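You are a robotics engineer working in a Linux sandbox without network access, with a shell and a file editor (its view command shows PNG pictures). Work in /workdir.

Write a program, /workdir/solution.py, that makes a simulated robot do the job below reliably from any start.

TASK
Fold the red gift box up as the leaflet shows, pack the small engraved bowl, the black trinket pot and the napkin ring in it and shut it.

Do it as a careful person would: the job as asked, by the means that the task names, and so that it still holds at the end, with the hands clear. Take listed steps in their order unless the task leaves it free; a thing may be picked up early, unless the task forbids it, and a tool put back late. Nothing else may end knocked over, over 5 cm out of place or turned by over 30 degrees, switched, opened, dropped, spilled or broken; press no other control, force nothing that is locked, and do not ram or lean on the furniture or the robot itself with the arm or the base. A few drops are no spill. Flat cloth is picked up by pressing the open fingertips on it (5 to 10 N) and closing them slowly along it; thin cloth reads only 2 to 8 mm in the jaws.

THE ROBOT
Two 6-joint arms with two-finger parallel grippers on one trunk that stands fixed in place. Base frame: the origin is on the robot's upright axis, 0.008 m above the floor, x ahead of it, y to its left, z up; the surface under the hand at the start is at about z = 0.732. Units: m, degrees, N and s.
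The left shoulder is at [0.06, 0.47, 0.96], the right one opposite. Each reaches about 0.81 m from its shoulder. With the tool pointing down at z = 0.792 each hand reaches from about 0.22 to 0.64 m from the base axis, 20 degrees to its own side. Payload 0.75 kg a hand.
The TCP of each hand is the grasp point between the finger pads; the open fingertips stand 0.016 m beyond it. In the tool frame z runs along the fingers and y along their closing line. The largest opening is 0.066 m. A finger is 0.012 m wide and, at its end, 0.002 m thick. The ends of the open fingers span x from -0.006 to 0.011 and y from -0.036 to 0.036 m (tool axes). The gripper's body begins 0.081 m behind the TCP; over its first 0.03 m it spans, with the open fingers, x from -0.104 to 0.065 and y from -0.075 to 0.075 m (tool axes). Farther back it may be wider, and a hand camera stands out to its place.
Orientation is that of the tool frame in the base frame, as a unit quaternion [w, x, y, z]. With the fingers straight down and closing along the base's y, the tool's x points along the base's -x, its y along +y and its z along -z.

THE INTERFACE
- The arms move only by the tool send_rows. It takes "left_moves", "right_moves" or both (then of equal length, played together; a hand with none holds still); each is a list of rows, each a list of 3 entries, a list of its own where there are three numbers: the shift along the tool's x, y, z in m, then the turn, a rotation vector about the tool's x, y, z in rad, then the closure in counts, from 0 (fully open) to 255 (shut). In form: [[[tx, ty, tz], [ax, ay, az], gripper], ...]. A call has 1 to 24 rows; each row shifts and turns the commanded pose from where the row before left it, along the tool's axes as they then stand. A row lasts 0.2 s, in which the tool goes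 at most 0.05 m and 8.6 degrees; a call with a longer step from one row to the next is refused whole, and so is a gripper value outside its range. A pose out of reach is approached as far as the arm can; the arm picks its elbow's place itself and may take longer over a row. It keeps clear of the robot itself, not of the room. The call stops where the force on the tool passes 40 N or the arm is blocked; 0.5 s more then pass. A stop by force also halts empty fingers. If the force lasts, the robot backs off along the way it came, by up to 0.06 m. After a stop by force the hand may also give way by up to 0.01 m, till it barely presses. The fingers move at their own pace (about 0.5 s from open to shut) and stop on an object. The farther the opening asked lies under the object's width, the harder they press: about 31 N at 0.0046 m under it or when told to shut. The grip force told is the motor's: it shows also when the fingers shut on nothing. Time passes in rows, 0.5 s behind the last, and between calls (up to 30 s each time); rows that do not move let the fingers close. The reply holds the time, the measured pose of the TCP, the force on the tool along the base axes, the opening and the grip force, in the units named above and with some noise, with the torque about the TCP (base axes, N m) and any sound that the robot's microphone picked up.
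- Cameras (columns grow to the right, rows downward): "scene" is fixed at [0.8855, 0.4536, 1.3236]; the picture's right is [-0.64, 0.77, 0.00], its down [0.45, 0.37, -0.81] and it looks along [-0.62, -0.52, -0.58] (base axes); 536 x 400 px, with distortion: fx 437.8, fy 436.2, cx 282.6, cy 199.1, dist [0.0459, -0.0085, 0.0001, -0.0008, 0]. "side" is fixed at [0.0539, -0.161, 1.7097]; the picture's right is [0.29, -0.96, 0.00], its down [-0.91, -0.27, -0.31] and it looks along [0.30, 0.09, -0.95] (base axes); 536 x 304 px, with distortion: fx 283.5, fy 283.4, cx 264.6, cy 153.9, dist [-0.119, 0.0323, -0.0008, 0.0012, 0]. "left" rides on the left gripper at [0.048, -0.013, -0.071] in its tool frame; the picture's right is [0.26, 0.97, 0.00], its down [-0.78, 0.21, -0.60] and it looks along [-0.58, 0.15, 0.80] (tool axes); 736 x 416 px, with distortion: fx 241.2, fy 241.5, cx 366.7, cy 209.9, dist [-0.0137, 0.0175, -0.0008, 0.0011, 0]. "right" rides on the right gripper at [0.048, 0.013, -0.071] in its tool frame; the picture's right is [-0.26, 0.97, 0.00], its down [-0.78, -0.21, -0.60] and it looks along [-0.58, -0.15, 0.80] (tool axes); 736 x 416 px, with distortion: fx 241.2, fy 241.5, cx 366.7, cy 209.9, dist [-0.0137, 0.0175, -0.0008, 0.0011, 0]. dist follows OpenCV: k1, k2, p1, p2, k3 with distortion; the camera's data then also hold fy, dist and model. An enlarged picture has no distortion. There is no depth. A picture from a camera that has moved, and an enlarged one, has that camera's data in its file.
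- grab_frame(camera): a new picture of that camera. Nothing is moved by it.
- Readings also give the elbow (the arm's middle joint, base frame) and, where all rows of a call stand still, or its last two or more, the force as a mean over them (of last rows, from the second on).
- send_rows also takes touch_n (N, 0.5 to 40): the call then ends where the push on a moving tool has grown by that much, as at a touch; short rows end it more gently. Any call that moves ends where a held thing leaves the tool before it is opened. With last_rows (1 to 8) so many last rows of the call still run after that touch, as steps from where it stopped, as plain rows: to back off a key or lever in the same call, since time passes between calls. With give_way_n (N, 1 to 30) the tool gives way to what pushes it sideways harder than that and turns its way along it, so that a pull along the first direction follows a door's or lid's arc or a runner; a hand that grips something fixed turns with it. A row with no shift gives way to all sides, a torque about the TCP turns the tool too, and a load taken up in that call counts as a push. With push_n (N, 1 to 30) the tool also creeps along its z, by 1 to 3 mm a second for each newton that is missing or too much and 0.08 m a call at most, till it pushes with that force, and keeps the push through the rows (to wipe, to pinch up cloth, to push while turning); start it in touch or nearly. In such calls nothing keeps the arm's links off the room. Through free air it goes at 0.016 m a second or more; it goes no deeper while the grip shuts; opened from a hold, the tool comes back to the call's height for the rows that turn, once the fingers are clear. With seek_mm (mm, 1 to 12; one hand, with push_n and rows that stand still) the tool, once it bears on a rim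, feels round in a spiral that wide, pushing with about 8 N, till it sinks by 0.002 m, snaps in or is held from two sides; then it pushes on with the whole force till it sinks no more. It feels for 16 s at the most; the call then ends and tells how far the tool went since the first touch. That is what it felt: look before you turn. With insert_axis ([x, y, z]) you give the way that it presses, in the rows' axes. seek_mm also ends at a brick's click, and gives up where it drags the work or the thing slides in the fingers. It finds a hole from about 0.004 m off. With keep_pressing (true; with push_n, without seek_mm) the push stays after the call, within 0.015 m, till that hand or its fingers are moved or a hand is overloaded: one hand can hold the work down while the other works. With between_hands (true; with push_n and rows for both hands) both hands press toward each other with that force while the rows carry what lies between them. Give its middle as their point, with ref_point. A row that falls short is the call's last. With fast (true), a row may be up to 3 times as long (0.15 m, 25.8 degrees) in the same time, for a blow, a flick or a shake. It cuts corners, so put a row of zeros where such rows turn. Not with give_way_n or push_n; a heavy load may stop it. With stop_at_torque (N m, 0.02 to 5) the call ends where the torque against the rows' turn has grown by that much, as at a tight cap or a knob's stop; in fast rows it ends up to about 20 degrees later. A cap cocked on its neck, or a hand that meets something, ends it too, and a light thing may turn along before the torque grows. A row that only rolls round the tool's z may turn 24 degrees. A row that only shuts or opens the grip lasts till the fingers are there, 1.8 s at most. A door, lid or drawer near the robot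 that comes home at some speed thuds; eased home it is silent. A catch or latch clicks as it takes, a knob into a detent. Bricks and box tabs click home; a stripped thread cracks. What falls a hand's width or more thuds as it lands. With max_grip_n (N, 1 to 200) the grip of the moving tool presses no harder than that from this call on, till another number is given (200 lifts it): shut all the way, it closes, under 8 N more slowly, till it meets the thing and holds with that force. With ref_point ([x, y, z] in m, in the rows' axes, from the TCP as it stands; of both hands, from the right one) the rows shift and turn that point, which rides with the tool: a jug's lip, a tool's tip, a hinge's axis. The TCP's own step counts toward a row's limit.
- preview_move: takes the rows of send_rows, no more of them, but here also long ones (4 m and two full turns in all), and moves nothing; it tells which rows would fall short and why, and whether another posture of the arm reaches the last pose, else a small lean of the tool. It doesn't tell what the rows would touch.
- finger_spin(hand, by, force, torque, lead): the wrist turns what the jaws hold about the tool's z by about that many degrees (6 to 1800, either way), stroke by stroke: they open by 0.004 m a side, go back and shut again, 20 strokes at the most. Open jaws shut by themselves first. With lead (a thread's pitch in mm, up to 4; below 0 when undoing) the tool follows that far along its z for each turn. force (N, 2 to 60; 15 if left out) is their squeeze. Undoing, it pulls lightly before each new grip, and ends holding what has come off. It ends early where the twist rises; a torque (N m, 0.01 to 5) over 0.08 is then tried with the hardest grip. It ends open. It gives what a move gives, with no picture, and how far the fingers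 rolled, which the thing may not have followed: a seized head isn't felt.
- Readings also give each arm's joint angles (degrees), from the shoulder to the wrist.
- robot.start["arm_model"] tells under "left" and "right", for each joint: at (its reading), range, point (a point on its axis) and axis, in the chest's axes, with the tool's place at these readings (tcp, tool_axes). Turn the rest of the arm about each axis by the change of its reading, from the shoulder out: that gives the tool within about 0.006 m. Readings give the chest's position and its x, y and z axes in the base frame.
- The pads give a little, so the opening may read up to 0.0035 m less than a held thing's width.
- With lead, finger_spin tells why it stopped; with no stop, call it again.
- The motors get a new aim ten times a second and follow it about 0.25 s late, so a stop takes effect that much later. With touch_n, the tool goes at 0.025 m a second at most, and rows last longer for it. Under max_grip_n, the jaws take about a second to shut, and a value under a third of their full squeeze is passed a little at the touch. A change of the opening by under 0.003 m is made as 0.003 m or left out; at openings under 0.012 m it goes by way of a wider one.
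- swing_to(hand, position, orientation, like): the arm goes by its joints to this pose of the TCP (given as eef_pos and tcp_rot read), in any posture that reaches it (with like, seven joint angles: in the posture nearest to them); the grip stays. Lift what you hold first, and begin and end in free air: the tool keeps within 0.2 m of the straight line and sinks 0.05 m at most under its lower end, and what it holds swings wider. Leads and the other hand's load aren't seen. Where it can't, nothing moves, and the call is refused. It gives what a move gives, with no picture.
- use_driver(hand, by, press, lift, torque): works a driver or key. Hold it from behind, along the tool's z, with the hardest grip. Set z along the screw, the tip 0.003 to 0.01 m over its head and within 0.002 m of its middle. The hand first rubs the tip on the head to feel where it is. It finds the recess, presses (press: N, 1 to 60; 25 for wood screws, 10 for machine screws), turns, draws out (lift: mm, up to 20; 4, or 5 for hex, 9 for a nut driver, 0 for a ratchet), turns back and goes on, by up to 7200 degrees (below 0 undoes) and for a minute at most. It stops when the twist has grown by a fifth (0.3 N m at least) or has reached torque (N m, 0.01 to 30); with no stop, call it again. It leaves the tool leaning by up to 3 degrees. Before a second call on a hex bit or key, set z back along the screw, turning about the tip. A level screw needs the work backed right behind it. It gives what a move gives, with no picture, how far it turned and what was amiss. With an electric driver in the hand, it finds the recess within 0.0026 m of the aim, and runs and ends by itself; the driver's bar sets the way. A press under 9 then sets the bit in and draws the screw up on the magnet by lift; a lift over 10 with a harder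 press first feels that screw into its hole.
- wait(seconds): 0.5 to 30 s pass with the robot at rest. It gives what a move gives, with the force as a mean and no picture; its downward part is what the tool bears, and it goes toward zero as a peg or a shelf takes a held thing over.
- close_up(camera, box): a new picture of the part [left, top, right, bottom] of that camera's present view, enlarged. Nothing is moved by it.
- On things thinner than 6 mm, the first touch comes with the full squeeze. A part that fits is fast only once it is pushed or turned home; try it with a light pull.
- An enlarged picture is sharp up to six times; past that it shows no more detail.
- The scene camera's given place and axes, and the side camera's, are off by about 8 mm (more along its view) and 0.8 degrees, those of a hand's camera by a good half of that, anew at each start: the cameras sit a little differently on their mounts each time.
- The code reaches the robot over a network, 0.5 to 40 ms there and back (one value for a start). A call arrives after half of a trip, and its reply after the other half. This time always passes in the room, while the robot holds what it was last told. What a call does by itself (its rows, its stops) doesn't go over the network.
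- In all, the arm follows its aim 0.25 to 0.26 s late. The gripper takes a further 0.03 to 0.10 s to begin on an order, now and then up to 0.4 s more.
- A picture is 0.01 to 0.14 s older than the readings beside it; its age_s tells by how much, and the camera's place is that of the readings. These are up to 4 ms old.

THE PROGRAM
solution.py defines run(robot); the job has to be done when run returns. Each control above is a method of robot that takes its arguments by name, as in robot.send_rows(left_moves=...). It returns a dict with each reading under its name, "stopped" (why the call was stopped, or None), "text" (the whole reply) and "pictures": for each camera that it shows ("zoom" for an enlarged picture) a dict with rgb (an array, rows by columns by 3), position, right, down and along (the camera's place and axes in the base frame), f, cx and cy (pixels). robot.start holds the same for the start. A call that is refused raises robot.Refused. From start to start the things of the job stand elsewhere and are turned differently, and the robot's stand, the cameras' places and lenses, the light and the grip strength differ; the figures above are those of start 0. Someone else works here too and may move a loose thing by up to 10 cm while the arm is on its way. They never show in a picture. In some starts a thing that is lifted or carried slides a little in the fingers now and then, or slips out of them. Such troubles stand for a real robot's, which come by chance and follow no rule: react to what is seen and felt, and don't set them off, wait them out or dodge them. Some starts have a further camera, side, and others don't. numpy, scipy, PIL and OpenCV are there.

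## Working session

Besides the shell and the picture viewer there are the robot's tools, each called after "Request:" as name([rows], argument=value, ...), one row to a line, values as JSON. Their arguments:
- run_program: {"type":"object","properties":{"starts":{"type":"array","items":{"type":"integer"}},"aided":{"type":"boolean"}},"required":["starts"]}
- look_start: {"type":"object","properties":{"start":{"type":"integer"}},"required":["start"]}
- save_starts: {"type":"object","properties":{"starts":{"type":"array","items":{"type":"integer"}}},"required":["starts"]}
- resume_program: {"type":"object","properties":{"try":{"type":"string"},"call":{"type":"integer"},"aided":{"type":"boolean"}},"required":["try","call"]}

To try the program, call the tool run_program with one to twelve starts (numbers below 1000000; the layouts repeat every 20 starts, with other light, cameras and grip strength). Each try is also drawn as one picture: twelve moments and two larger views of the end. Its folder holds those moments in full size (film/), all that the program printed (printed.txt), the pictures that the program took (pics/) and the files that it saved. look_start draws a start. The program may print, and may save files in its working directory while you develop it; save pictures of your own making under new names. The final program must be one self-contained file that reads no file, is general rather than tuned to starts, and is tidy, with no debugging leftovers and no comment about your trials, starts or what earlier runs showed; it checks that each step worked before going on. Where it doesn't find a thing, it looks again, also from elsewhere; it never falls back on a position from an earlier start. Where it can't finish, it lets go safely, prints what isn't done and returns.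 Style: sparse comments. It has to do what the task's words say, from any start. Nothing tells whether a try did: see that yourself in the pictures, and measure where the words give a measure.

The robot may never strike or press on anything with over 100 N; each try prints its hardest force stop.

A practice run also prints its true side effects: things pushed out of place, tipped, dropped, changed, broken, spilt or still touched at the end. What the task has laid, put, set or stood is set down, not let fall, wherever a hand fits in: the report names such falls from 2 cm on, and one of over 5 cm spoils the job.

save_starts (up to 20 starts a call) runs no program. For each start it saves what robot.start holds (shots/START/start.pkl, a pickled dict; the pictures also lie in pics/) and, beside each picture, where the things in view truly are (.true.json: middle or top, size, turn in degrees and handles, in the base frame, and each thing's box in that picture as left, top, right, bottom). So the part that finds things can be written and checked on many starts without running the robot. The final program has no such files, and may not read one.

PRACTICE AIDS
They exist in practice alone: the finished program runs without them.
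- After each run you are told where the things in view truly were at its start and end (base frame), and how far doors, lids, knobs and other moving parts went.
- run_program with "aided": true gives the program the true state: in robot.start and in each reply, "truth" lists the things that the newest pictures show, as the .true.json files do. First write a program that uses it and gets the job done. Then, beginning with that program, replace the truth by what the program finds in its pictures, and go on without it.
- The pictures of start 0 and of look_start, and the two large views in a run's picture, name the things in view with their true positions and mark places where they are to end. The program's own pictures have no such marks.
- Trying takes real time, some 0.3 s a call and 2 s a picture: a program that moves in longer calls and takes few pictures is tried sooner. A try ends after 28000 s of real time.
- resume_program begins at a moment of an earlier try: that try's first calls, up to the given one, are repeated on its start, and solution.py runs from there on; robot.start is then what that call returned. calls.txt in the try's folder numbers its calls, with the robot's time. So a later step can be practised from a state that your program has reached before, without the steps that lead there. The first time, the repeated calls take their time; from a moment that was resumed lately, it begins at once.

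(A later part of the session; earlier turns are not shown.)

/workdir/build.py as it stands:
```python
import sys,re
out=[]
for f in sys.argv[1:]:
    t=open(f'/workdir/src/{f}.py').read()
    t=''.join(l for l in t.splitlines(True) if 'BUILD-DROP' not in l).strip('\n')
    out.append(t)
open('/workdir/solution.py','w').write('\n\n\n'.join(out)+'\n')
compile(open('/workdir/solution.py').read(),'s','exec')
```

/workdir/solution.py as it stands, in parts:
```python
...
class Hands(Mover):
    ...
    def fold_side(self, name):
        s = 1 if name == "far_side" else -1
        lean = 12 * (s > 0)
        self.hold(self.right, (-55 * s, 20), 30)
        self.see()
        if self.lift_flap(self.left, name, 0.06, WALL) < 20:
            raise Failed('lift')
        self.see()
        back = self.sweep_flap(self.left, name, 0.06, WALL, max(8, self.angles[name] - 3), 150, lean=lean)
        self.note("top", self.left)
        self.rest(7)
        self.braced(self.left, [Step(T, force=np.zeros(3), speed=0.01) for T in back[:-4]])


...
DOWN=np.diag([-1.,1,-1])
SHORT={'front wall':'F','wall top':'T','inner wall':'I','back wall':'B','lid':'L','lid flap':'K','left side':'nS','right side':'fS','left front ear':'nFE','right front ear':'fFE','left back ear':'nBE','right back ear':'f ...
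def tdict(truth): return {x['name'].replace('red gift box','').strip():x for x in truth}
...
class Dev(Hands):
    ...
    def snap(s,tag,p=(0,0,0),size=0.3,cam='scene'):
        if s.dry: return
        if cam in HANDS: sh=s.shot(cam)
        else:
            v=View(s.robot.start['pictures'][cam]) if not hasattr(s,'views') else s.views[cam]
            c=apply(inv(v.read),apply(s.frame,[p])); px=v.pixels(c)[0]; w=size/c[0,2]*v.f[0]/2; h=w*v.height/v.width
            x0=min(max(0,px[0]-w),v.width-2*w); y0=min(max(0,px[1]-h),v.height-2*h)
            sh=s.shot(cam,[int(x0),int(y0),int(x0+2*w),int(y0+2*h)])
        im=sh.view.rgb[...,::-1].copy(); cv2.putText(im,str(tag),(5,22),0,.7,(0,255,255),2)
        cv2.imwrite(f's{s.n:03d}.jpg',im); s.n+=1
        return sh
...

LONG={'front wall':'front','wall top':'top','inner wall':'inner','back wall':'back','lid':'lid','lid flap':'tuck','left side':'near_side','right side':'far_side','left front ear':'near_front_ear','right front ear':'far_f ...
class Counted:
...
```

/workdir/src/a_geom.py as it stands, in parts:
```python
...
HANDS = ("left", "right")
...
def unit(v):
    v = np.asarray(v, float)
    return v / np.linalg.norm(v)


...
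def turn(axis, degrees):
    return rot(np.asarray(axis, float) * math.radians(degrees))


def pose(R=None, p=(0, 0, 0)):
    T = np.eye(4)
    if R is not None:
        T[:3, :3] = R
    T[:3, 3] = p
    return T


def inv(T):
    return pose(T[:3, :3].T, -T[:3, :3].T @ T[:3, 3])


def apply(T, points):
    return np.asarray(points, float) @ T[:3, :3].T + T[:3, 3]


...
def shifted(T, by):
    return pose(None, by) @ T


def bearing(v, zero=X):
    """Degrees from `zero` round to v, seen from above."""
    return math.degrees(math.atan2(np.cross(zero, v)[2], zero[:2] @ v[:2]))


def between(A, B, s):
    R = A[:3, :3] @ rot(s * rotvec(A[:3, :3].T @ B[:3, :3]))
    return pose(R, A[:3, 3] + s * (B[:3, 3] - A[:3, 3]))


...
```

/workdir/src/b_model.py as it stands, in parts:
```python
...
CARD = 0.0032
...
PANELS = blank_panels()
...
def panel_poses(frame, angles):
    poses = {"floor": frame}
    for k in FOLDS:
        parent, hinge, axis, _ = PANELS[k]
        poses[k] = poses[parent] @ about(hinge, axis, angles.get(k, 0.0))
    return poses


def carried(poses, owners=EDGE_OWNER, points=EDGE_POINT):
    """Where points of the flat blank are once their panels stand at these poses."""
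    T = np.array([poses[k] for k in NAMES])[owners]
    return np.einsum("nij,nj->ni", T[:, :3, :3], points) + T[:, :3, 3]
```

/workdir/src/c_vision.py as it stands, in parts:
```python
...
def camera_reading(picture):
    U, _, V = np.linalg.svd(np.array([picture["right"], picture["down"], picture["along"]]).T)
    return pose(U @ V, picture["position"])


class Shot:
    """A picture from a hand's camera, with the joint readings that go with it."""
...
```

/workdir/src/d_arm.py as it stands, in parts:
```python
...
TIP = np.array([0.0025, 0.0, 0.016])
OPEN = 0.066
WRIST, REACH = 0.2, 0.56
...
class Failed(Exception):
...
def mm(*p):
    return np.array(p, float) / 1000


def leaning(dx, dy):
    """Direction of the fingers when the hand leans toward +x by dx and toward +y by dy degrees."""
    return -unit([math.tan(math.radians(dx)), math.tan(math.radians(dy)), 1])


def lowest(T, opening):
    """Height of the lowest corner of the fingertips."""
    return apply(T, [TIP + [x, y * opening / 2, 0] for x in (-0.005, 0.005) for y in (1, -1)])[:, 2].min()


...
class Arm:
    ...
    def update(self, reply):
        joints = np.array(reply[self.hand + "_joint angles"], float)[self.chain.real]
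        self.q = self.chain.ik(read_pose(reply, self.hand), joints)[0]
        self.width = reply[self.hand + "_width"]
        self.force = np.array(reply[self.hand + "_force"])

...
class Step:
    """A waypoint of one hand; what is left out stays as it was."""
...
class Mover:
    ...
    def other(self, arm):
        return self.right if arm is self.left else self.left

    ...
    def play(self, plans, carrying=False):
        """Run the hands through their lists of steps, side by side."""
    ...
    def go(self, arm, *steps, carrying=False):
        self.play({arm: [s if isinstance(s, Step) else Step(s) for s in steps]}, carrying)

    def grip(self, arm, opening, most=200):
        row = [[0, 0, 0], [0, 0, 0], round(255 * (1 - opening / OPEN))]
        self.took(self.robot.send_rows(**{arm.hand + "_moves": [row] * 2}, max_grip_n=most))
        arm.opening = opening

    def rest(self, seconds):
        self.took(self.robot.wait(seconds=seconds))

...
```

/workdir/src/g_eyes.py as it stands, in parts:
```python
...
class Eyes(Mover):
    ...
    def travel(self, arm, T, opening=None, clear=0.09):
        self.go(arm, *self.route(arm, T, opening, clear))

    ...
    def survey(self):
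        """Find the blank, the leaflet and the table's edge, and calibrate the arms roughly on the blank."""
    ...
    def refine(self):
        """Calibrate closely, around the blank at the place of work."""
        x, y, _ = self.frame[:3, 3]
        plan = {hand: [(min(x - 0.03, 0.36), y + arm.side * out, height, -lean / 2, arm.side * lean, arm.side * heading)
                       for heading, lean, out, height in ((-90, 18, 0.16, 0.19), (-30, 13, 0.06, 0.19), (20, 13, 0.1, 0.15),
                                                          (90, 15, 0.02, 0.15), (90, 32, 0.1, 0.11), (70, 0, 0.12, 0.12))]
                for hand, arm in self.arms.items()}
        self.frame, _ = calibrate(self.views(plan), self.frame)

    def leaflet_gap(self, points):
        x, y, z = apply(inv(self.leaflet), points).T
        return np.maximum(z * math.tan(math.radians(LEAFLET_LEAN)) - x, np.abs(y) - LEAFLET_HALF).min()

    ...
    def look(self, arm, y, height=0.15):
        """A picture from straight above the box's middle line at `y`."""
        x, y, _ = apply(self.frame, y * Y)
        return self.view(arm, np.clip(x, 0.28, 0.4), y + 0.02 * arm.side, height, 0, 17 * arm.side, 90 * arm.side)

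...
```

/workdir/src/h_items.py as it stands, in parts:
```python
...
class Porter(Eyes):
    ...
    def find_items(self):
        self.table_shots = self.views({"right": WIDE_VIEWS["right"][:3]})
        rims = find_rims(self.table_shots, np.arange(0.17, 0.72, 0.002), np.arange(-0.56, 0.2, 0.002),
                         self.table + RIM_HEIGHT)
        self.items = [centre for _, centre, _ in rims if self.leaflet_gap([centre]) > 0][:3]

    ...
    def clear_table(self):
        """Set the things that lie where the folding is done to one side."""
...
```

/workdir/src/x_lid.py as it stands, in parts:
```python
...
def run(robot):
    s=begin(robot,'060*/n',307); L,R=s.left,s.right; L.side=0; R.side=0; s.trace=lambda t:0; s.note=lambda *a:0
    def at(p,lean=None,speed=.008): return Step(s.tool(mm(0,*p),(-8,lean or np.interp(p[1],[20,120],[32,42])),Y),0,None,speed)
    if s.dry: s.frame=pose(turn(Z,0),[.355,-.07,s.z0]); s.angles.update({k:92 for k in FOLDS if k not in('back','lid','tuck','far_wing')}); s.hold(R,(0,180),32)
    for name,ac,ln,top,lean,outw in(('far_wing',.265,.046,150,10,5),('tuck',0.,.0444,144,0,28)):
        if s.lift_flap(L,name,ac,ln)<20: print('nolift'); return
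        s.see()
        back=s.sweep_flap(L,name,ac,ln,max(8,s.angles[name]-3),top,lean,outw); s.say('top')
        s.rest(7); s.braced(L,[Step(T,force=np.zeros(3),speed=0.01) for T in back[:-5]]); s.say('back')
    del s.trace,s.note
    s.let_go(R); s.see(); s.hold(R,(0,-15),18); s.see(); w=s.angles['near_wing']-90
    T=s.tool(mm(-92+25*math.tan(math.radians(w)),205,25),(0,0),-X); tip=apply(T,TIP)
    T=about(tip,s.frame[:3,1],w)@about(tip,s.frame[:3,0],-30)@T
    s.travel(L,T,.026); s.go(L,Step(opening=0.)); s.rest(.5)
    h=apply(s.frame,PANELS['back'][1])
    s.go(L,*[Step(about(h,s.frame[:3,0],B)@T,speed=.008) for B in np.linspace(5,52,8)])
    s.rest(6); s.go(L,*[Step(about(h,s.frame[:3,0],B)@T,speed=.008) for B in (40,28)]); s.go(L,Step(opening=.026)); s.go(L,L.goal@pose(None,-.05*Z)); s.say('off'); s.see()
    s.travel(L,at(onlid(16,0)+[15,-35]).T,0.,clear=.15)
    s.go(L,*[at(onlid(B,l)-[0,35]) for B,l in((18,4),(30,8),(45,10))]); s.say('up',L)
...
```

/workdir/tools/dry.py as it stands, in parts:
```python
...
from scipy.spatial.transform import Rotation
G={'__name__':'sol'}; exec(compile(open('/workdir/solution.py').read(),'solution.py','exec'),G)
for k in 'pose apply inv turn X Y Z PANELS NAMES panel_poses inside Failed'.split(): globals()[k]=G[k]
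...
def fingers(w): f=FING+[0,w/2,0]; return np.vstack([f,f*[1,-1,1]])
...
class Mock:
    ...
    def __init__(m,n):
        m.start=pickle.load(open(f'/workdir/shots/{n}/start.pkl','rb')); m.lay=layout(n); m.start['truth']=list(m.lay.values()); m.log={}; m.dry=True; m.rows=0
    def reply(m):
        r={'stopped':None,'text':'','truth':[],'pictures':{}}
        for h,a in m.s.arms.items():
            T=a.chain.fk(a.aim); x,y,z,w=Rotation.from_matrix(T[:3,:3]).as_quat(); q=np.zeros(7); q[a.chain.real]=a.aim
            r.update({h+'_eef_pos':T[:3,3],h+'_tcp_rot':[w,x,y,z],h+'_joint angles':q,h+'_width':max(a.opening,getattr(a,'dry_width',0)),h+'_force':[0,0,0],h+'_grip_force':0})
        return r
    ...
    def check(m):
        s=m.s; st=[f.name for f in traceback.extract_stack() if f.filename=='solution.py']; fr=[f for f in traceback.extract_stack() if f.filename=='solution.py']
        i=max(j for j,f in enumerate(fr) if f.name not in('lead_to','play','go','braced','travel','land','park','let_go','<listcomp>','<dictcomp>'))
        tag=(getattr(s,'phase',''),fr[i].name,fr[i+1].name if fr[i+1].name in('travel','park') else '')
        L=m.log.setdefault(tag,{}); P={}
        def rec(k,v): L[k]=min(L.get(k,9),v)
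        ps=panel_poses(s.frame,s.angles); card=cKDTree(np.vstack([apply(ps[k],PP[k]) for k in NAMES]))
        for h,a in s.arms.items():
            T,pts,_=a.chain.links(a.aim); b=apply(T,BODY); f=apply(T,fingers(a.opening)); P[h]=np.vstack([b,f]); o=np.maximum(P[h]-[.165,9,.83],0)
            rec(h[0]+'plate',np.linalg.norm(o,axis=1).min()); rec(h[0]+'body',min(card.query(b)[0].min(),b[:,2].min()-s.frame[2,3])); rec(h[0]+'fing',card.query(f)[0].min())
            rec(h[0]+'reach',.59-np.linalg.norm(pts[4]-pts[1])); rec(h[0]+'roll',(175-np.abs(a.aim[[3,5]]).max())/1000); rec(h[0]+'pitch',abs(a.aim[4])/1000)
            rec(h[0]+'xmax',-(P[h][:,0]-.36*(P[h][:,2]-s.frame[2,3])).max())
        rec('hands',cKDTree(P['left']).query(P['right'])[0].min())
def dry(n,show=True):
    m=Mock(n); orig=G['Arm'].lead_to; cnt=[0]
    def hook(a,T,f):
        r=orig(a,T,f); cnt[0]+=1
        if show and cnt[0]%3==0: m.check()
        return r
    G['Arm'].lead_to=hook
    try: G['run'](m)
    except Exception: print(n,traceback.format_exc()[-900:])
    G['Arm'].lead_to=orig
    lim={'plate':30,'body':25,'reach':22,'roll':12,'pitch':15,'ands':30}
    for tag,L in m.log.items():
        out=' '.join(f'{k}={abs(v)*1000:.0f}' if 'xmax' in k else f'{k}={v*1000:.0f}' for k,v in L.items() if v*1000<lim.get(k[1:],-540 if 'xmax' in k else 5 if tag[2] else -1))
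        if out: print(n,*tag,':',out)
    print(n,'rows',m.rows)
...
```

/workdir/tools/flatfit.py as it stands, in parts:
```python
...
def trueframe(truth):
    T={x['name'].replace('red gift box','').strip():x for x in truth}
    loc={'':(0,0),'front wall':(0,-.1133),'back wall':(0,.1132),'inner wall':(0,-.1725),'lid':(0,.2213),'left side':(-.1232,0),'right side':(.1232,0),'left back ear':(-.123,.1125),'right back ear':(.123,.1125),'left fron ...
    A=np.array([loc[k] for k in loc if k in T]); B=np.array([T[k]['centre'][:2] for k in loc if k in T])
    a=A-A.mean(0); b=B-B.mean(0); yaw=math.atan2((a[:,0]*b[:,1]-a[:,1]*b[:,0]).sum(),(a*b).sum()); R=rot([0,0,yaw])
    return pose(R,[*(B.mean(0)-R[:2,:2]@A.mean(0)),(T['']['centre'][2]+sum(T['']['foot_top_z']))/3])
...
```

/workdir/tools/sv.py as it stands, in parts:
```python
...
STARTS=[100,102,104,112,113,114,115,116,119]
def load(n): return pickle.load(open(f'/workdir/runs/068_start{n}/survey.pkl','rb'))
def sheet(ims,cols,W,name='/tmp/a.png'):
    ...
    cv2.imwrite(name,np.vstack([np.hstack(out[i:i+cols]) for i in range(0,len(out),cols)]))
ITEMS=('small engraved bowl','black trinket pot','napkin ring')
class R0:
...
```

```bash
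cd /workdir && cat > src/i_hands.py <<'E'
from h_items import *  # BUILD-DROP


class Hands(Porter):
    """Moves that touch the card."""

    def tool(self, tip, lean, jaw, offset=0.0):
        """A hand's pose from figures in the box's frame; `tip` places the lowest corner of a fingertip."""
        T = tool(tip, leaning(*lean), jaw, offset)
        return self.frame @ shifted(T, 0.005 * T[:3, 0] * np.clip(10 * T[2, 0], -1, 1))

    def push(self, *force):
        return self.frame[:3, :3] @ np.array(force, float)

    def height(self, arm):
        return lowest(arm.pose, arm.width) - self.frame[2, 3]

    def land(self, arm, level, force):
        """Lower the fingertip onto what lies at `level` and press on it."""
        goal = shifted(arm.goal, Z * (self.frame[2, 3] + level - lowest(arm.goal, arm.opening)))
        self.go(arm, Step(goal, speed=0.004), Step(force=-0.5 * force * Z), Step(force=-force * Z), Step())
        for extra in (3, 6, 9):
            if self.height(arm) < level + 0.002 or np.linalg.norm(arm.force) > 28:
                break
            self.go(arm, Step(force=-(force + extra) * Z))
        arm.weight = arm.press.copy()

    def hold(self, arm, point, lean, force=22):
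        """Pin the card to the table with the shut fingers."""
        self.travel(arm, self.tool(mm(*point, 12), (0, arm.side * lean), -arm.side * X), 0.0)
        self.land(arm, CARD / 2, force)

    def lifting(self, arm):
        """Steps that take the force off where the hand stands, so that it drags nothing, and lift it."""
        return [Step(arm.pose, force=0.4 * arm.press * Z), Step(shifted(arm.pose, 0.004 * Z), force=np.zeros(3)),
                Step(shifted(arm.pose, 0.02 * Z), speed=0.008)]

    def let_go(self, *arms):
        self.play({arm: self.lifting(arm) for arm in arms})

    def shove(self, target, force=18):
        """Press on both ends of the flat blank and take it along."""
        def ease(spot):
            return 0.2 * abs(spot[1]) - abs(min(apply(T, spot)[0] for T in (self.frame, target)) - 0.32)

        plans = {}
        for arm, ys in ((self.left, (260, 210, 165, 110)), (self.right, (-115, -50))):
            spot = max((mm(x, y, 2) for x in (-70, -35, 0, 35, 75) for y in ys), key=ease)
            tips = [apply(between(self.frame, target, s), spot) for s in np.linspace(0, 1, 5)]
            home = np.cross(Z, unit((arm.shoulder - tips[2]) * [1, 1, 0]))
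            for lean in range(0, 46, 3):
                poses = [tool(tip + 0.012 * Z, turn(home, lean) @ -Z, -arm.side * X) for tip in tips]
                if max(map(arm.stretch, poses)) < REACH:
                    break
            self.travel(arm, poses[0], 0.0)
            self.land(arm, CARD / 2, force)
            down = arm.goal[:3, 3] - poses[0][:3, 3]
            plans[arm] = [Step(shifted(T, down), force=arm.press + 0.25 * force * unit(b - a), speed=0.006)
                          for T, a, b in zip(poses[1:], tips, tips[1:])] + [Step()]
        self.play(plans)
        self.let_go(*plans)

    def drag(self, target):
        """Take the box along by its near side."""
        arm = self.left
        self.travel(arm, self.tool(mm(-96.5 + 0.7 * (self.angles["near_side"] - 90), 55, 36), (0, 12), -X), 0.026)
        self.grip(arm, 0.0)
        self.go(arm, Step(shifted(target @ inv(self.frame) @ arm.pose, 0.001 * Z), speed=0.006), Step())
        self.grip(arm, 0.026)

    def braced(self, arm, steps):
        """Run one hand's steps while the other, which holds the card, meets their sideways force."""
        holder = self.other(arm)
        counter = [Step(force=None if s.force is None else holder.weight - 0.7 * s.force * [1, 1, 0]) for s in steps]
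        self.play({arm: steps, holder: counter})

    def polar(self, arm, hinge, axis, finger):
        """Radius and angle of one fingertip about a hinge of the lying card."""
        p = apply(inv(self.frame) @ arm.pose, TIP + finger * arm.width / 2 * Y) - hinge
        out = p @ np.cross(Z, axis)
        return math.hypot(out, p[2]), math.degrees(math.atan2(p[2], out))

    def jaw_for(self, arm, out):
        """Closing direction across a flap's edge that keeps the bulky side of the hand from the other hand."""
        return -arm.side * X if abs(out[0]) > 0.5 else Y

    def lift_flap(self, arm, name, across, length, top=38):
        """Catch the edge of a flap that lies flat with one fingertip, and raise it by friction."""
        _, hinge, axis, _ = PANELS[name]
        out, along = np.cross(Z, axis), np.abs(axis)
        jaw = self.jaw_for(arm, out)
        push, sideways, angle, reached = 9.0, 0.0, 0.0, 0.0

        def at(radius, angle, up=0.0):
            tip = hinge + across * along + radius * (turn(axis, angle) @ out) + (up - 0.001) * Z
            return self.tool(tip, 5 * out[:2], jaw, OPEN / 2 * (jaw @ out))

        def force(angle):
            return self.push(*sideways * along - push * turn(axis, angle) @ out)

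        def adjust(angle):
            felt = arm.felt @ self.frame[:3, :3]
            radial = -felt @ out / max(0.5, math.cos(math.radians(angle)))
            return (np.clip(push + 0.8 * (5 + angle / 15 - radial), 6, 18),
                    np.clip(sideways - 0.7 * felt @ along, -4, 4))

        self.travel(arm, at(length + 0.005, 0, 0.01), OPEN)
        self.land(arm, -CARD / 2, 7)
        down = arm.press.copy()
        self.braced(arm, [Step(at(length, 0, -0.001), force=force(0) + down, speed=0.001), Step()])
        push, sideways = adjust(0)
        self.braced(arm, [Step(force=force(0) + s * down) for s in (1, 0.8, 0.6, 0.4, 0.2, 0)])
        hinge = hinge + out * np.clip(self.polar(arm, hinge, axis, jaw @ out)[0] - length, -0.006, 0.006)
        while reached < top and angle < top + 25:
            speed = 0.003 if angle else 0.001
            angle += math.degrees((0.008 if angle else 0.005) / length)
            self.braced(arm, [Step(at(length, angle), force=force(angle), speed=speed)])
            radius, there = self.polar(arm, hinge, axis, jaw @ out)
            if radius < length - 0.0065:
                break
            reached = there
            push, sideways = adjust(there)
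        self.braced(arm, [Step(at(length + 0.005, max(reached, 8) + 4), force=np.zeros(3), speed=0.002),
                          Step(at(length + 0.014, max(reached, 8)), speed=0.005)])
        self.angles[name] = max(0.0, 0.5 * (reached - 10))
        if reached < 22:
            raise Failed(f"the {name} slipped off the finger")

    def sweep_flap(self, name, across, length, top, lean, outward):
        """Push a flap that stands off the table from outside with one finger's pad, over to `top`, and let it set."""
        arm = self.left
        _, hinge, axis, _ = PANELS[name]
        out = np.cross(Z, axis)
        jaw, lean = self.jaw_for(arm, out), outward * out[:2] + lean * np.abs(axis[:2])

        def at(angle, off=0.0):
            R = turn(axis, angle)
            edge = R @ (length * out - (CARD / 2 + off) * Z)
            tip = edge - 0.01 * R @ out if angle > 80 else edge - 0.01 * Z
            tip[2] = max(tip[2], 0.001)
            return self.tool(hinge + across * np.abs(axis) + tip, lean, jaw, OPEN / 2 * (jaw @ out))

        def force(angle):
            R = turn(axis, angle)
            return self.push(*angle / 28 * R[:, 2] * [1, 1, angle > 90] - np.interp(angle, [40, 70], [5, 0]) * R @ out)

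        start = max(8, self.angles[name] - 3)
        angles = np.linspace(start, top, math.ceil((top - start) / 10) + 1)
        self.travel(arm, shifted(at(start), 0.01 * self.push(*out)), OPEN, clear=0.075)
        self.braced(arm, [Step(at(a), force=force(a), speed=0.004 if a < 60 else 0.006) for a in angles] + [Step()])
        self.rest(7)
        self.braced(arm, [Step(at(a, 0.002), force=np.zeros(3), speed=0.01) for a in np.linspace(top, 55, 10)])
        self.angles[name] = 0.64 * (top - 10)

    def fold_ear(self, arm, sx):
        """Swing an ear of a standing side round with the outer finger, pushing low down."""
        def at(x, y, opening=OPEN):
            T = self.tool(mm(sx * (x - 500 * opening), arm.side * y, 10), (0, arm.side * 11), -arm.side * X)
            return Step(T, opening, speed=0.007)

        self.travel(arm, at(121, 123).T, OPEN)
        self.go(arm, at(98, 125), at(82, 122), at(67, 114), at(57, 100), at(54, 80), at(55, 62), at(61, 53), Step())
        self.rest(6)
        # Leaving toward the middle draws the side upright.
        self.go(arm, at(46, 54, 0.055), at(35, 66, 0.04), at(30, 85, 0.03))

    def right_side(self, arm, sx):
        """Push a side that leans out upright."""
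        def at(x):
            return Step(self.tool(mm(sx * (x - 33), 62 * arm.side, 38), (0, 14 * arm.side), -arm.side * X), speed=0.004)

        self.travel(arm, at(122).T, OPEN)
        self.go(arm, at(95), Step())
        self.rest(2)
        self.go(arm, at(112))
E
cat > src/j_job.py <<'E'
from i_hands import *  # BUILD-DROP


class Job(Hands):
    def place_for(self, x, y, touch=None):
        """A frame for the box near (x, y) that clears the leaflet and leaves table under the point to `touch`."""
        card = carried(panel_poses(np.eye(4), self.angles))
        for yaw in range(0, 15, 2):
            T = pose(turn(Z, yaw), [x, y, self.frame[2, 3]])
            if touch is not None:
                short = max(x + touch[0] - apply(T, touch)[0], 0.008 - apply(inv(self.edge) @ T, touch)[0])
                T = shifted(T, [short, -1.2 * short, 0])
            if self.leaflet_gap(apply(T, card)) > 0.015:
                break
        return T

    def is_at(self, target):
        off = inv(target) @ self.frame
        return max(abs(apply(off, y * Y)[0]) for y in (0.0, 0.26)) < 0.006 and abs(off[1, 3]) < 0.012

    def look_over(self, *folded):
        self.see([self.look(self.right, -0.1), self.look(self.left, 0.13)], *folded)

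    def bring(self, target, flat=False):
        for _ in range(6):
            if self.is_at(target):
                return
            (self.shove if flat else self.drag)(target)
            self.frame = target
            self.look_over()
        raise Failed("the box can't be brought into place")
E
cat > src/dev.py <<'E'
from j_job import *  # BUILD-DROP
import pickle,time
np.set_printoptions(precision=1, suppress=True, linewidth=200)
SHORT={'front wall':'F','wall top':'T','inner wall':'I','back wall':'B','lid':'L','lid flap':'K','left side':'nS','right side':'fS','left front ear':'nFE','right front ear':'fFE','left back ear':'nBE','right back ear':'fBE','left lid wing':'nW','right lid wing':'fW'}
LONG={'front wall':'front','wall top':'top','inner wall':'inner','back wall':'back','lid':'lid','lid flap':'tuck','left side':'near_side','right side':'far_side','left front ear':'near_front_ear','right front ear':'far_front_ear','left back ear':'near_back_ear','right back ear':'far_back_ear','left lid wing':'near_wing','right lid wing':'far_wing'}
ITEMS=('small engraved bowl','black trinket pot','napkin ring')
def tdict(truth): return {x['name'].replace('red gift box','').strip():x for x in truth or []}
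def trueframe(truth):
    T=truth if isinstance(truth,dict) else tdict(truth)
    return pose(turn(Z,T['']['yaw']),T['']['centre'])
def I(v,k=1000): return ','.join(str(round(c*k)) for c in v)
def FS(F): return I(F[:3,3])+f'y{bearing(F[:3,0]):.0f}'
class Dev(Job):
    dry=False; n=0; save=True
    def __init__(s,robot):
        super().__init__(robot); s.truth=tdict(robot.start.get('truth')); s.told={}; s.cams={k:p for k,p in robot.start['pictures'].items() if k not in HANDS}
    def changes(s):
        now={SHORT[k]:f"{round(x['now'])}" for k,x in s.truth.items() if k in SHORT}
        for k,n in zip(('',)+ITEMS,('box','bowl','pot','ring')):
            if k in s.truth: x=s.truth[k]; now[n]=I(x['centre'])+(f"y{x['yaw']:.0f}" if not k else '')+(f"t{x['tilt']}" if x['tilt'] else '')
        out=[f'{k}={v}' for k,v in now.items() if s.told.get(k,'0')!=v]; s.told=now
        return ' '.join(sorted(out))
    def say(s,tag,*arms):
        if s.dry: return
        out=''
        for a in arms:
            P=apply(inv(s.frame)@a.pose,TIP); G=apply(inv(s.frame)@a.goal,TIP)
            out+=f" {a.hand[0]}[{I(P)}] e[{I(P-G)}] F[{I(a.felt,1)}]{np.linalg.norm(a.force):.0f} w{a.width*1000:.0f}"
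        print(f'{s.robot.calls} {tag}{out} | {s.changes()}',flush=True)
    def took(s,reply):
        s.truth.update(tdict(reply.get('truth')))
        for l in reply['text'].splitlines():
            if 'heard' in l: print('SOUND',l[:80])
        if reply['stopped']: print('STOP',reply['stopped'][:110])
        return super().took(reply)
    def shot(s,arm):
        if s.dry: return None
        r=s.robot.grab_frame(camera=arm.hand); s.truth.update(tdict(r.get('truth'))); sh=Shot(r['pictures'][arm.hand],arm); sh.raw=(arm.hand,s.robot.calls,arm.q.copy(),arm.width,r['pictures'][arm.hand]); return sh
    def snap(s,tag,p=(0,0,0),size=0.3,cam='scene'):
        if s.dry: return
        if cam in HANDS: r=s.robot.grab_frame(camera=cam)
        else:
            v=s.cams[cam]; H,W=v['rgb'].shape[:2]; c=apply(inv(camera_reading(v))@s.frame,p); px=c[:2]/c[2]*v['f']+[v['cx'],v['cy']]; w=size/c[2]*v['f']/2; h=w*H/W
            x0=min(max(0,px[0]-w),W-2*w); y0=min(max(0,px[1]-h),H-2*h)
            r=s.robot.close_up(camera=cam,box=[int(x0),int(y0),int(x0+2*w),int(y0+2*h)])
        s.truth.update(tdict(r.get('truth')))
        im=next(iter(r['pictures'].values()))['rgb'][...,::-1].copy(); cv2.putText(im,str(tag),(5,22),0,.7,(0,255,255),2)
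        cv2.imwrite(f's{s.n:03d}.jpg',im); s.n+=1
    def see(s,shots,*folded):
        if s.dry:
            for k in folded: s.angles[k]=getattr(s,'dry_angles',{}).get(k,78 if k=='tuck' else 92 if 'wing' in k else 40 if k=='back' else 88)
            return
        if s.save: pickle.dump(dict(raw=[x.raw for x in shots],folded=folded,frame=s.frame,angles=dict(s.angles),doubts=dict(s.doubts),truth=s.truth,cal={h:(a.mount,a.offsets,a.nominal_mount,a.chain.__dict__) for h,a in s.arms.items()}),open(f'see{s.robot.calls:03d}.pkl','wb'))
        try: super().see(shots,*folded)
        finally: s.say(f'see {s.found:.2f} {FS(s.frame)} '+' '.join(f'{SHORT[t]}{s.angles[k]:.0f}' for t,k in LONG.items() if k in folded or t in s.truth and abs(s.truth[t]['now']-s.angles[k])>4))
    def keep(s,name):
        if s.dry: return
        d={k:v for k,v in s.__dict__.items() if k not in('robot','reply','left','right','table_shots','card')}
        pickle.dump(freeze(d),open(f'{name}_{s.robot.calls}.pkl','wb')); print('KEEP',name,s.robot.calls)
class Counted:
    def __init__(s,r,n=0): s.r=r; s.calls=n; s.start=r.start; s.Refused=r.Refused
    def __getattr__(s,k):
        f=getattr(s.r,k)
        def g(**a): s.calls+=1; return f(**a)
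        return g
def freeze(o):
    if type(o).__name__ in('Arm','Chain'): return ('OBJ',type(o).__name__,freeze(o.__dict__))
    if isinstance(o,dict): return {k:freeze(v) for k,v in o.items()}
    return o
def thaw(o):
    if isinstance(o,tuple) and len(o)==3 and isinstance(o[0],str) and o[0]=='OBJ':
        c=globals()[o[1]]; x=c.__new__(c); x.__dict__.update(thaw(o[2])); return x
    if isinstance(o,dict): return {k:thaw(v) for k,v in o.items()}
    return o
def begin(robot,path=None,cls=None):
    cls=cls or Dev
    if getattr(robot,'dry',False) is True:
        s=robot.s=cls(robot); s.dry=True; return s
    if not path: return cls(Counted(robot))
    import glob
    f=glob.glob('/workdir/runs/'+path+'_*.pkl')[0]
    s=cls.__new__(cls); s.__dict__.update(thaw(pickle.load(open(f,'rb')))); s.robot=Counted(robot,int(f[:-4].split('_')[-1])); s.reply=dict(robot.start); s.n=0
    s.left,s.right=s.arms['left'],s.arms['right']; s.told={}
    return s
E
cat > src/x.py <<'E'
from dev import *  # BUILD-DROP
class D(Dev):
    def pick(s,c):
        r=super().pick(c); s.say('pick',s.right); return r
    def put(s,*a):
        super().put(*a); s.say('put '+I(a[2]))
    def let_go(s,*a):
        s.say('end',*a); super().let_go(*a)
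def run(robot):
    s=begin(robot,cls=D)
    s.survey(); s.say(f'survey {FS(s.frame)} edge {FS(s.edge)} leaf {FS(s.leaflet)}')
    for _ in range(4):
        try:
            if s.clear_table(): break
        except Failed as e: s.say(f'FAIL {e}',s.right); s.grip(s.right,.066)
    s.keep('a')
    T=s.place_for(.392,.04,mm(-155,60,0)); G=s.frame@inv(trueframe(s.truth)); print('target',FS(inv(G)@T)); z=s.frame[2,3]
    for _ in range(3):
        if s.is_at(T): break
        s.shove(T); s.frame=T if s.dry else G@trueframe(s.truth); s.frame[2,3]=z; s.look_over()
    s.refine(); s.say('fine '+FS(s.frame)); s.keep('b')
E
cat > b <<'E'
#!/bin/sh
cd /workdir && python3 build.py a_geom b_model c_vision d_arm e_track f_find g_eyes h_items i_hands j_job dev x && python3 tools/dry.py "$@"
E
python3 - <<'E'
p='/workdir/tools/dry.py'; t=open(p).read()
t=t.replace('def dry(n,show=True):\n    m=Mock(n);','''LEAF={0:(.596,.066,-7.7),2:(.558,.254,-7.7),4:(.628,.322,8.4),12:(.53,.258,19.6),13:(.62,.138,16.8),14:(.734,.182,-4.9),15:(.604,.188,-9.1),16:(.692,.21,8.4),19:(.556,.228,4.2),1:(.65,.265,-11)}
EDGE={4:(.224,-.05,-2.4),14:(.236,.31,1.8),16:(.24,-.34,5.3)}
def fake(m,n):
    F=G['trueframe'](m.start['truth']); z=F[2,3]-.0016; its=[[np.array([*m.lay[k]['centre'][:2],z+.022]),m.lay[k]['size'][0]/2-.001,k] for k in G['ITEMS'] if k in m.lay]
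    class Sh:
        rgb=0
        def __init__(s,a): s.arm=a
        def lookup(s,im,P): return (np.array([[[100,50,20 if 'bowl' in min(its,key=lambda i:np.linalg.norm(i[0]-P[0,0]))[2] else 90]]]),)
    G['Dev'].shot=lambda s,a:Sh(a)
    G['fit_fingers']=lambda s:(np.zeros(6),0); G['find_blank']=lambda *a:(F,1); G['calibrate']=lambda s,f:(f,[0]); G['contours']=lambda s,P,f:P[...,0]*0
    def line(s,xs,ys,h,l,most): x,y,a=(LEAF.get(n%20,(.66,.25,0)) if most>20 else EDGE.get(n%20,(.18,0,0))); return pose(turn(Z,a),[x,y,z])
    G['find_line']=line; G['find_rims']=lambda s,xs,ys,h,*a:[(1,c.copy(),r) for c,r,k in its if xs[0]<c[0]<xs[-1] and ys[0]<c[1]<ys[-1]]
    P=G['Porter']
    if not hasattr(P,'pick0'): P.pick0,P.put0=P.pick,P.put
    def pick(s,c,*a):
        m.it=min(its,key=lambda i:np.linalg.norm(i[0]-c)); s.right.dry_width=.002 if 'bowl' in m.it[2] else 2*m.it[1]; r=P.pick0(s,c,*a); return r
    def put(s,*a): P.put0(s,*a); s.right.dry_width=0; m.it[0]=a[2]+.022*Z
    P.pick,P.put=pick,put
def dry(n,show=True):
    m=Mock(n); fake(m,n);''')
t=t.replace("rec(h[0]+'xmax',-(P[h][:,0]-.36*(P[h][:,2]-s.frame[2,3])).max())","low=P[h][P[h][:,2]<s.frame[2,3]+.28]\n            if hasattr(s,'leaflet') and len(low): rec(h[0]+'leaf',s.leaflet_gap(low))").replace("'ands':30","'ands':30,'leaf':20")
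t=t.replace("'lead_to','play',","'lead_to','play','commands',").replace("m.dry=True;","m.dry=True; m.calls=0;")
t=t.replace("G={'__name__':'sol'};","G={'__name__':'__main__'};")
open(p,'w').write(t)
E
time ./b 'range(20)' q 2>&1 | tail -40
```

```text
target 392,40,733y0
0 rows 738
target 392,40,734y0
1 rows 925
target 402,28,733y14
2 rows 878
target 392,40,741y-0
3 rows 957
target 393,38,745y-0
4 rows 844
target 392,40,737y0
5 rows 848
target 392,40,739y0
6 rows 890
target 392,40,751y0
7 rows 896
target 392,40,747y-0
8 rows 936
target 392,40,738y0
9 rows 938
target 392,40,745y0
10 rows 914
target 392,40,742y-0
11 rows 849
target 400,30,747y10
12 rows 894
target 392,40,750y-0
13 rows 894
target 406,24,745y0
14 rows 956
target 392,40,748y0
15 rows 665
target 392,40,745y-0
16 rows 895
target 392,40,749y-0
17 rows 856
target 392,40,738y0
18 rows 850
target 392,40,735y-0
19 rows 1025
real	0m30.906s
user	0m30.904s
sys	0m0.124s
```

```bash
cd /workdir && python3 - <<'E'
p='src/j_job.py'; t=open(p).read()
t=t.replace('''    def is_at(self, target):
        off = inv(target) @ self.frame
        return max(abs(apply(off, y * Y)[0]) for y in (0.0, 0.26)) < 0.006 and abs(off[1, 3]) < 0.012
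''','''    def is_at(self, target, slack=1):
        off = inv(target) @ self.frame
        return np.all(np.abs([*apply(off, 0.05 * Y)[:2], bearing(off[:3, 0])]) < slack * np.array([0.004, 0.007, 1.7]))
''').replace('if self.is_at(target):','if self.is_at(target, 2.5 if flat else 1):')
open(p,'w').write(t)
p='src/i_hands.py'; t=open(p).read()
t=t.replace('''by its near side."""
        arm = self.left
        self.travel(arm, self.tool(mm(-96.5 + 0.7 * (self.angles["near_side"] - 90), 55, 36), (0, 12), -X), 0.026)''','''by a side that stands."""
        arm = self.left
        name, sx = ("near_side", -1) if self.angles["near_side"] > 60 else ("far_side", 1)
        self.travel(arm, self.tool(mm(sx * (96.5 + 0.7 * (90 - self.angles[name])), 55, 36), (0, 15), -X), 0.026)''')
open(p,'w').write(t)
p='src/x.py'; t=open(p).read()
t=t.replace('s.place_for(.392,.04,mm(-155,60,0))','s.place_for(.345,.06)').replace('s.is_at(T)','s.is_at(T,2.5)')
open(p,'w').write(t)
E
time ./b '[0,2,12,19,1]' 2>&1 | grep -v 'fing=.$'| tail -40
```

```text
    raise LinAlgError("SVD did not converge")
numpy.linalg.LinAlgError: SVD did not converge

12 rows 708
target 345,60,735y-0
19  line 74, in gap
    math.degrees(np.linalg.norm(rotvec(A[:3, :3].T @ B[:3, :3]))))
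                                ~~~~~~^^^^^^^^^^^^^^^^^^^^^^^^^
  File "solution.py", line 25, in rotvec
    return Rotation.from_matrix(R).as_rotvec()
           ~~~~~~~~~~~~~~~~~~~~^^^
  File "scipy/spatial/transform/_rotation.pyx", line 1159, in scipy.spatial.transform._rotation.Rotation.from_matrix
    u, s, vh = gufunc(a, signature=signature)
               ~~~~~~^^^^^^^^^^^^^^^^^^^^^^^^
    raise LinAlgError("SVD did not converge")
numpy.linalg.LinAlgError: SVD did not converge

19  view  : rreach=20
19 rows 823
target 345,60,734y0
1  line 74, in gap
    math.degrees(np.linalg.norm(rotvec(A[:3, :3].T @ B[:3, :3]))))
                                ~~~~~~^^^^^^^^^^^^^^^^^^^^^^^^^
  File "solution.py", line 25, in rotvec
    return Rotation.from_matrix(R).as_rotvec()
           ~~~~~~~~~~~~~~~~~~~~^^^
  File "scipy/spatial/transform/_rotation.pyx", line 1159, in scipy.spatial.transform._rotation.Rotation.from_matrix
    u, s, vh = gufunc(a, signature=signature)
               ~~~~~~^^^^^^^^^^^^^^^^^^^^^^^^
    raise LinAlgError("SVD did not converge")
numpy.linalg.LinAlgError: SVD did not converge

1  view  : rpitch=15
1  shove  : rpitch=2
1 rows 731
real	0m13.753s
user	0m13.876s
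sys	0m0.065s
```

```bash
cd /workdir && python3 - <<'E'
p='src/a_geom.py'; t=open(p).read()
t=t.replace('return v / np.linalg.norm(v)','return v / max(np.linalg.norm(v), 1e-12)'); open(p,'w').write(t)
p='src/i_hands.py'; t=open(p).read()
t=t.replace('''            for lean in range(0, 46, 3):
                poses = [tool(tip + 0.012 * Z, turn(home, lean) @ -Z, -arm.side * X) for tip in tips]
                if max(map(arm.stretch, poses)) < REACH:
                    break
''','''            for lean in range(0, 31, 3):
                poses = [tool(tip + 0.012 * Z, turn(home, lean) @ -Z, -arm.side * X) for tip in tips]
                if max(map(arm.stretch, poses)) < REACH:
                    break
            else:
                continue
'''); open(p,'w').write(t)
E
time ./b '[0,2,12,19,1]' 2>&1 | grep -v 'fing=.$'| tail -30
```

```text
target 345,60,733y0
0  view  : lpitch=14 rpitch=14
0 rows 863
target 345,60,733y-0
2  view  : lpitch=14 rpitch=14
2 rows 1004
target 345,60,747y0
12 rows 1029
target 345,60,735y-0
19  view  : lpitch=14 rreach=20 rpitch=14
19 rows 1146
target 345,60,734y0
1  view  : lpitch=14 rpitch=14
1 rows 1029
real	0m19.473s
user	0m19.605s
sys	0m0.076s
```

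```bash
cd /workdir && sed -i 's/(90, 32, 0.1, 0.11)/(90, 28, 0.1, 0.11)/' src/g_eyes.py && ./b '[0]' | tail -3
```

```text
target 345,60,733y0
0  shove travel : lfing=2
0 rows 853
```

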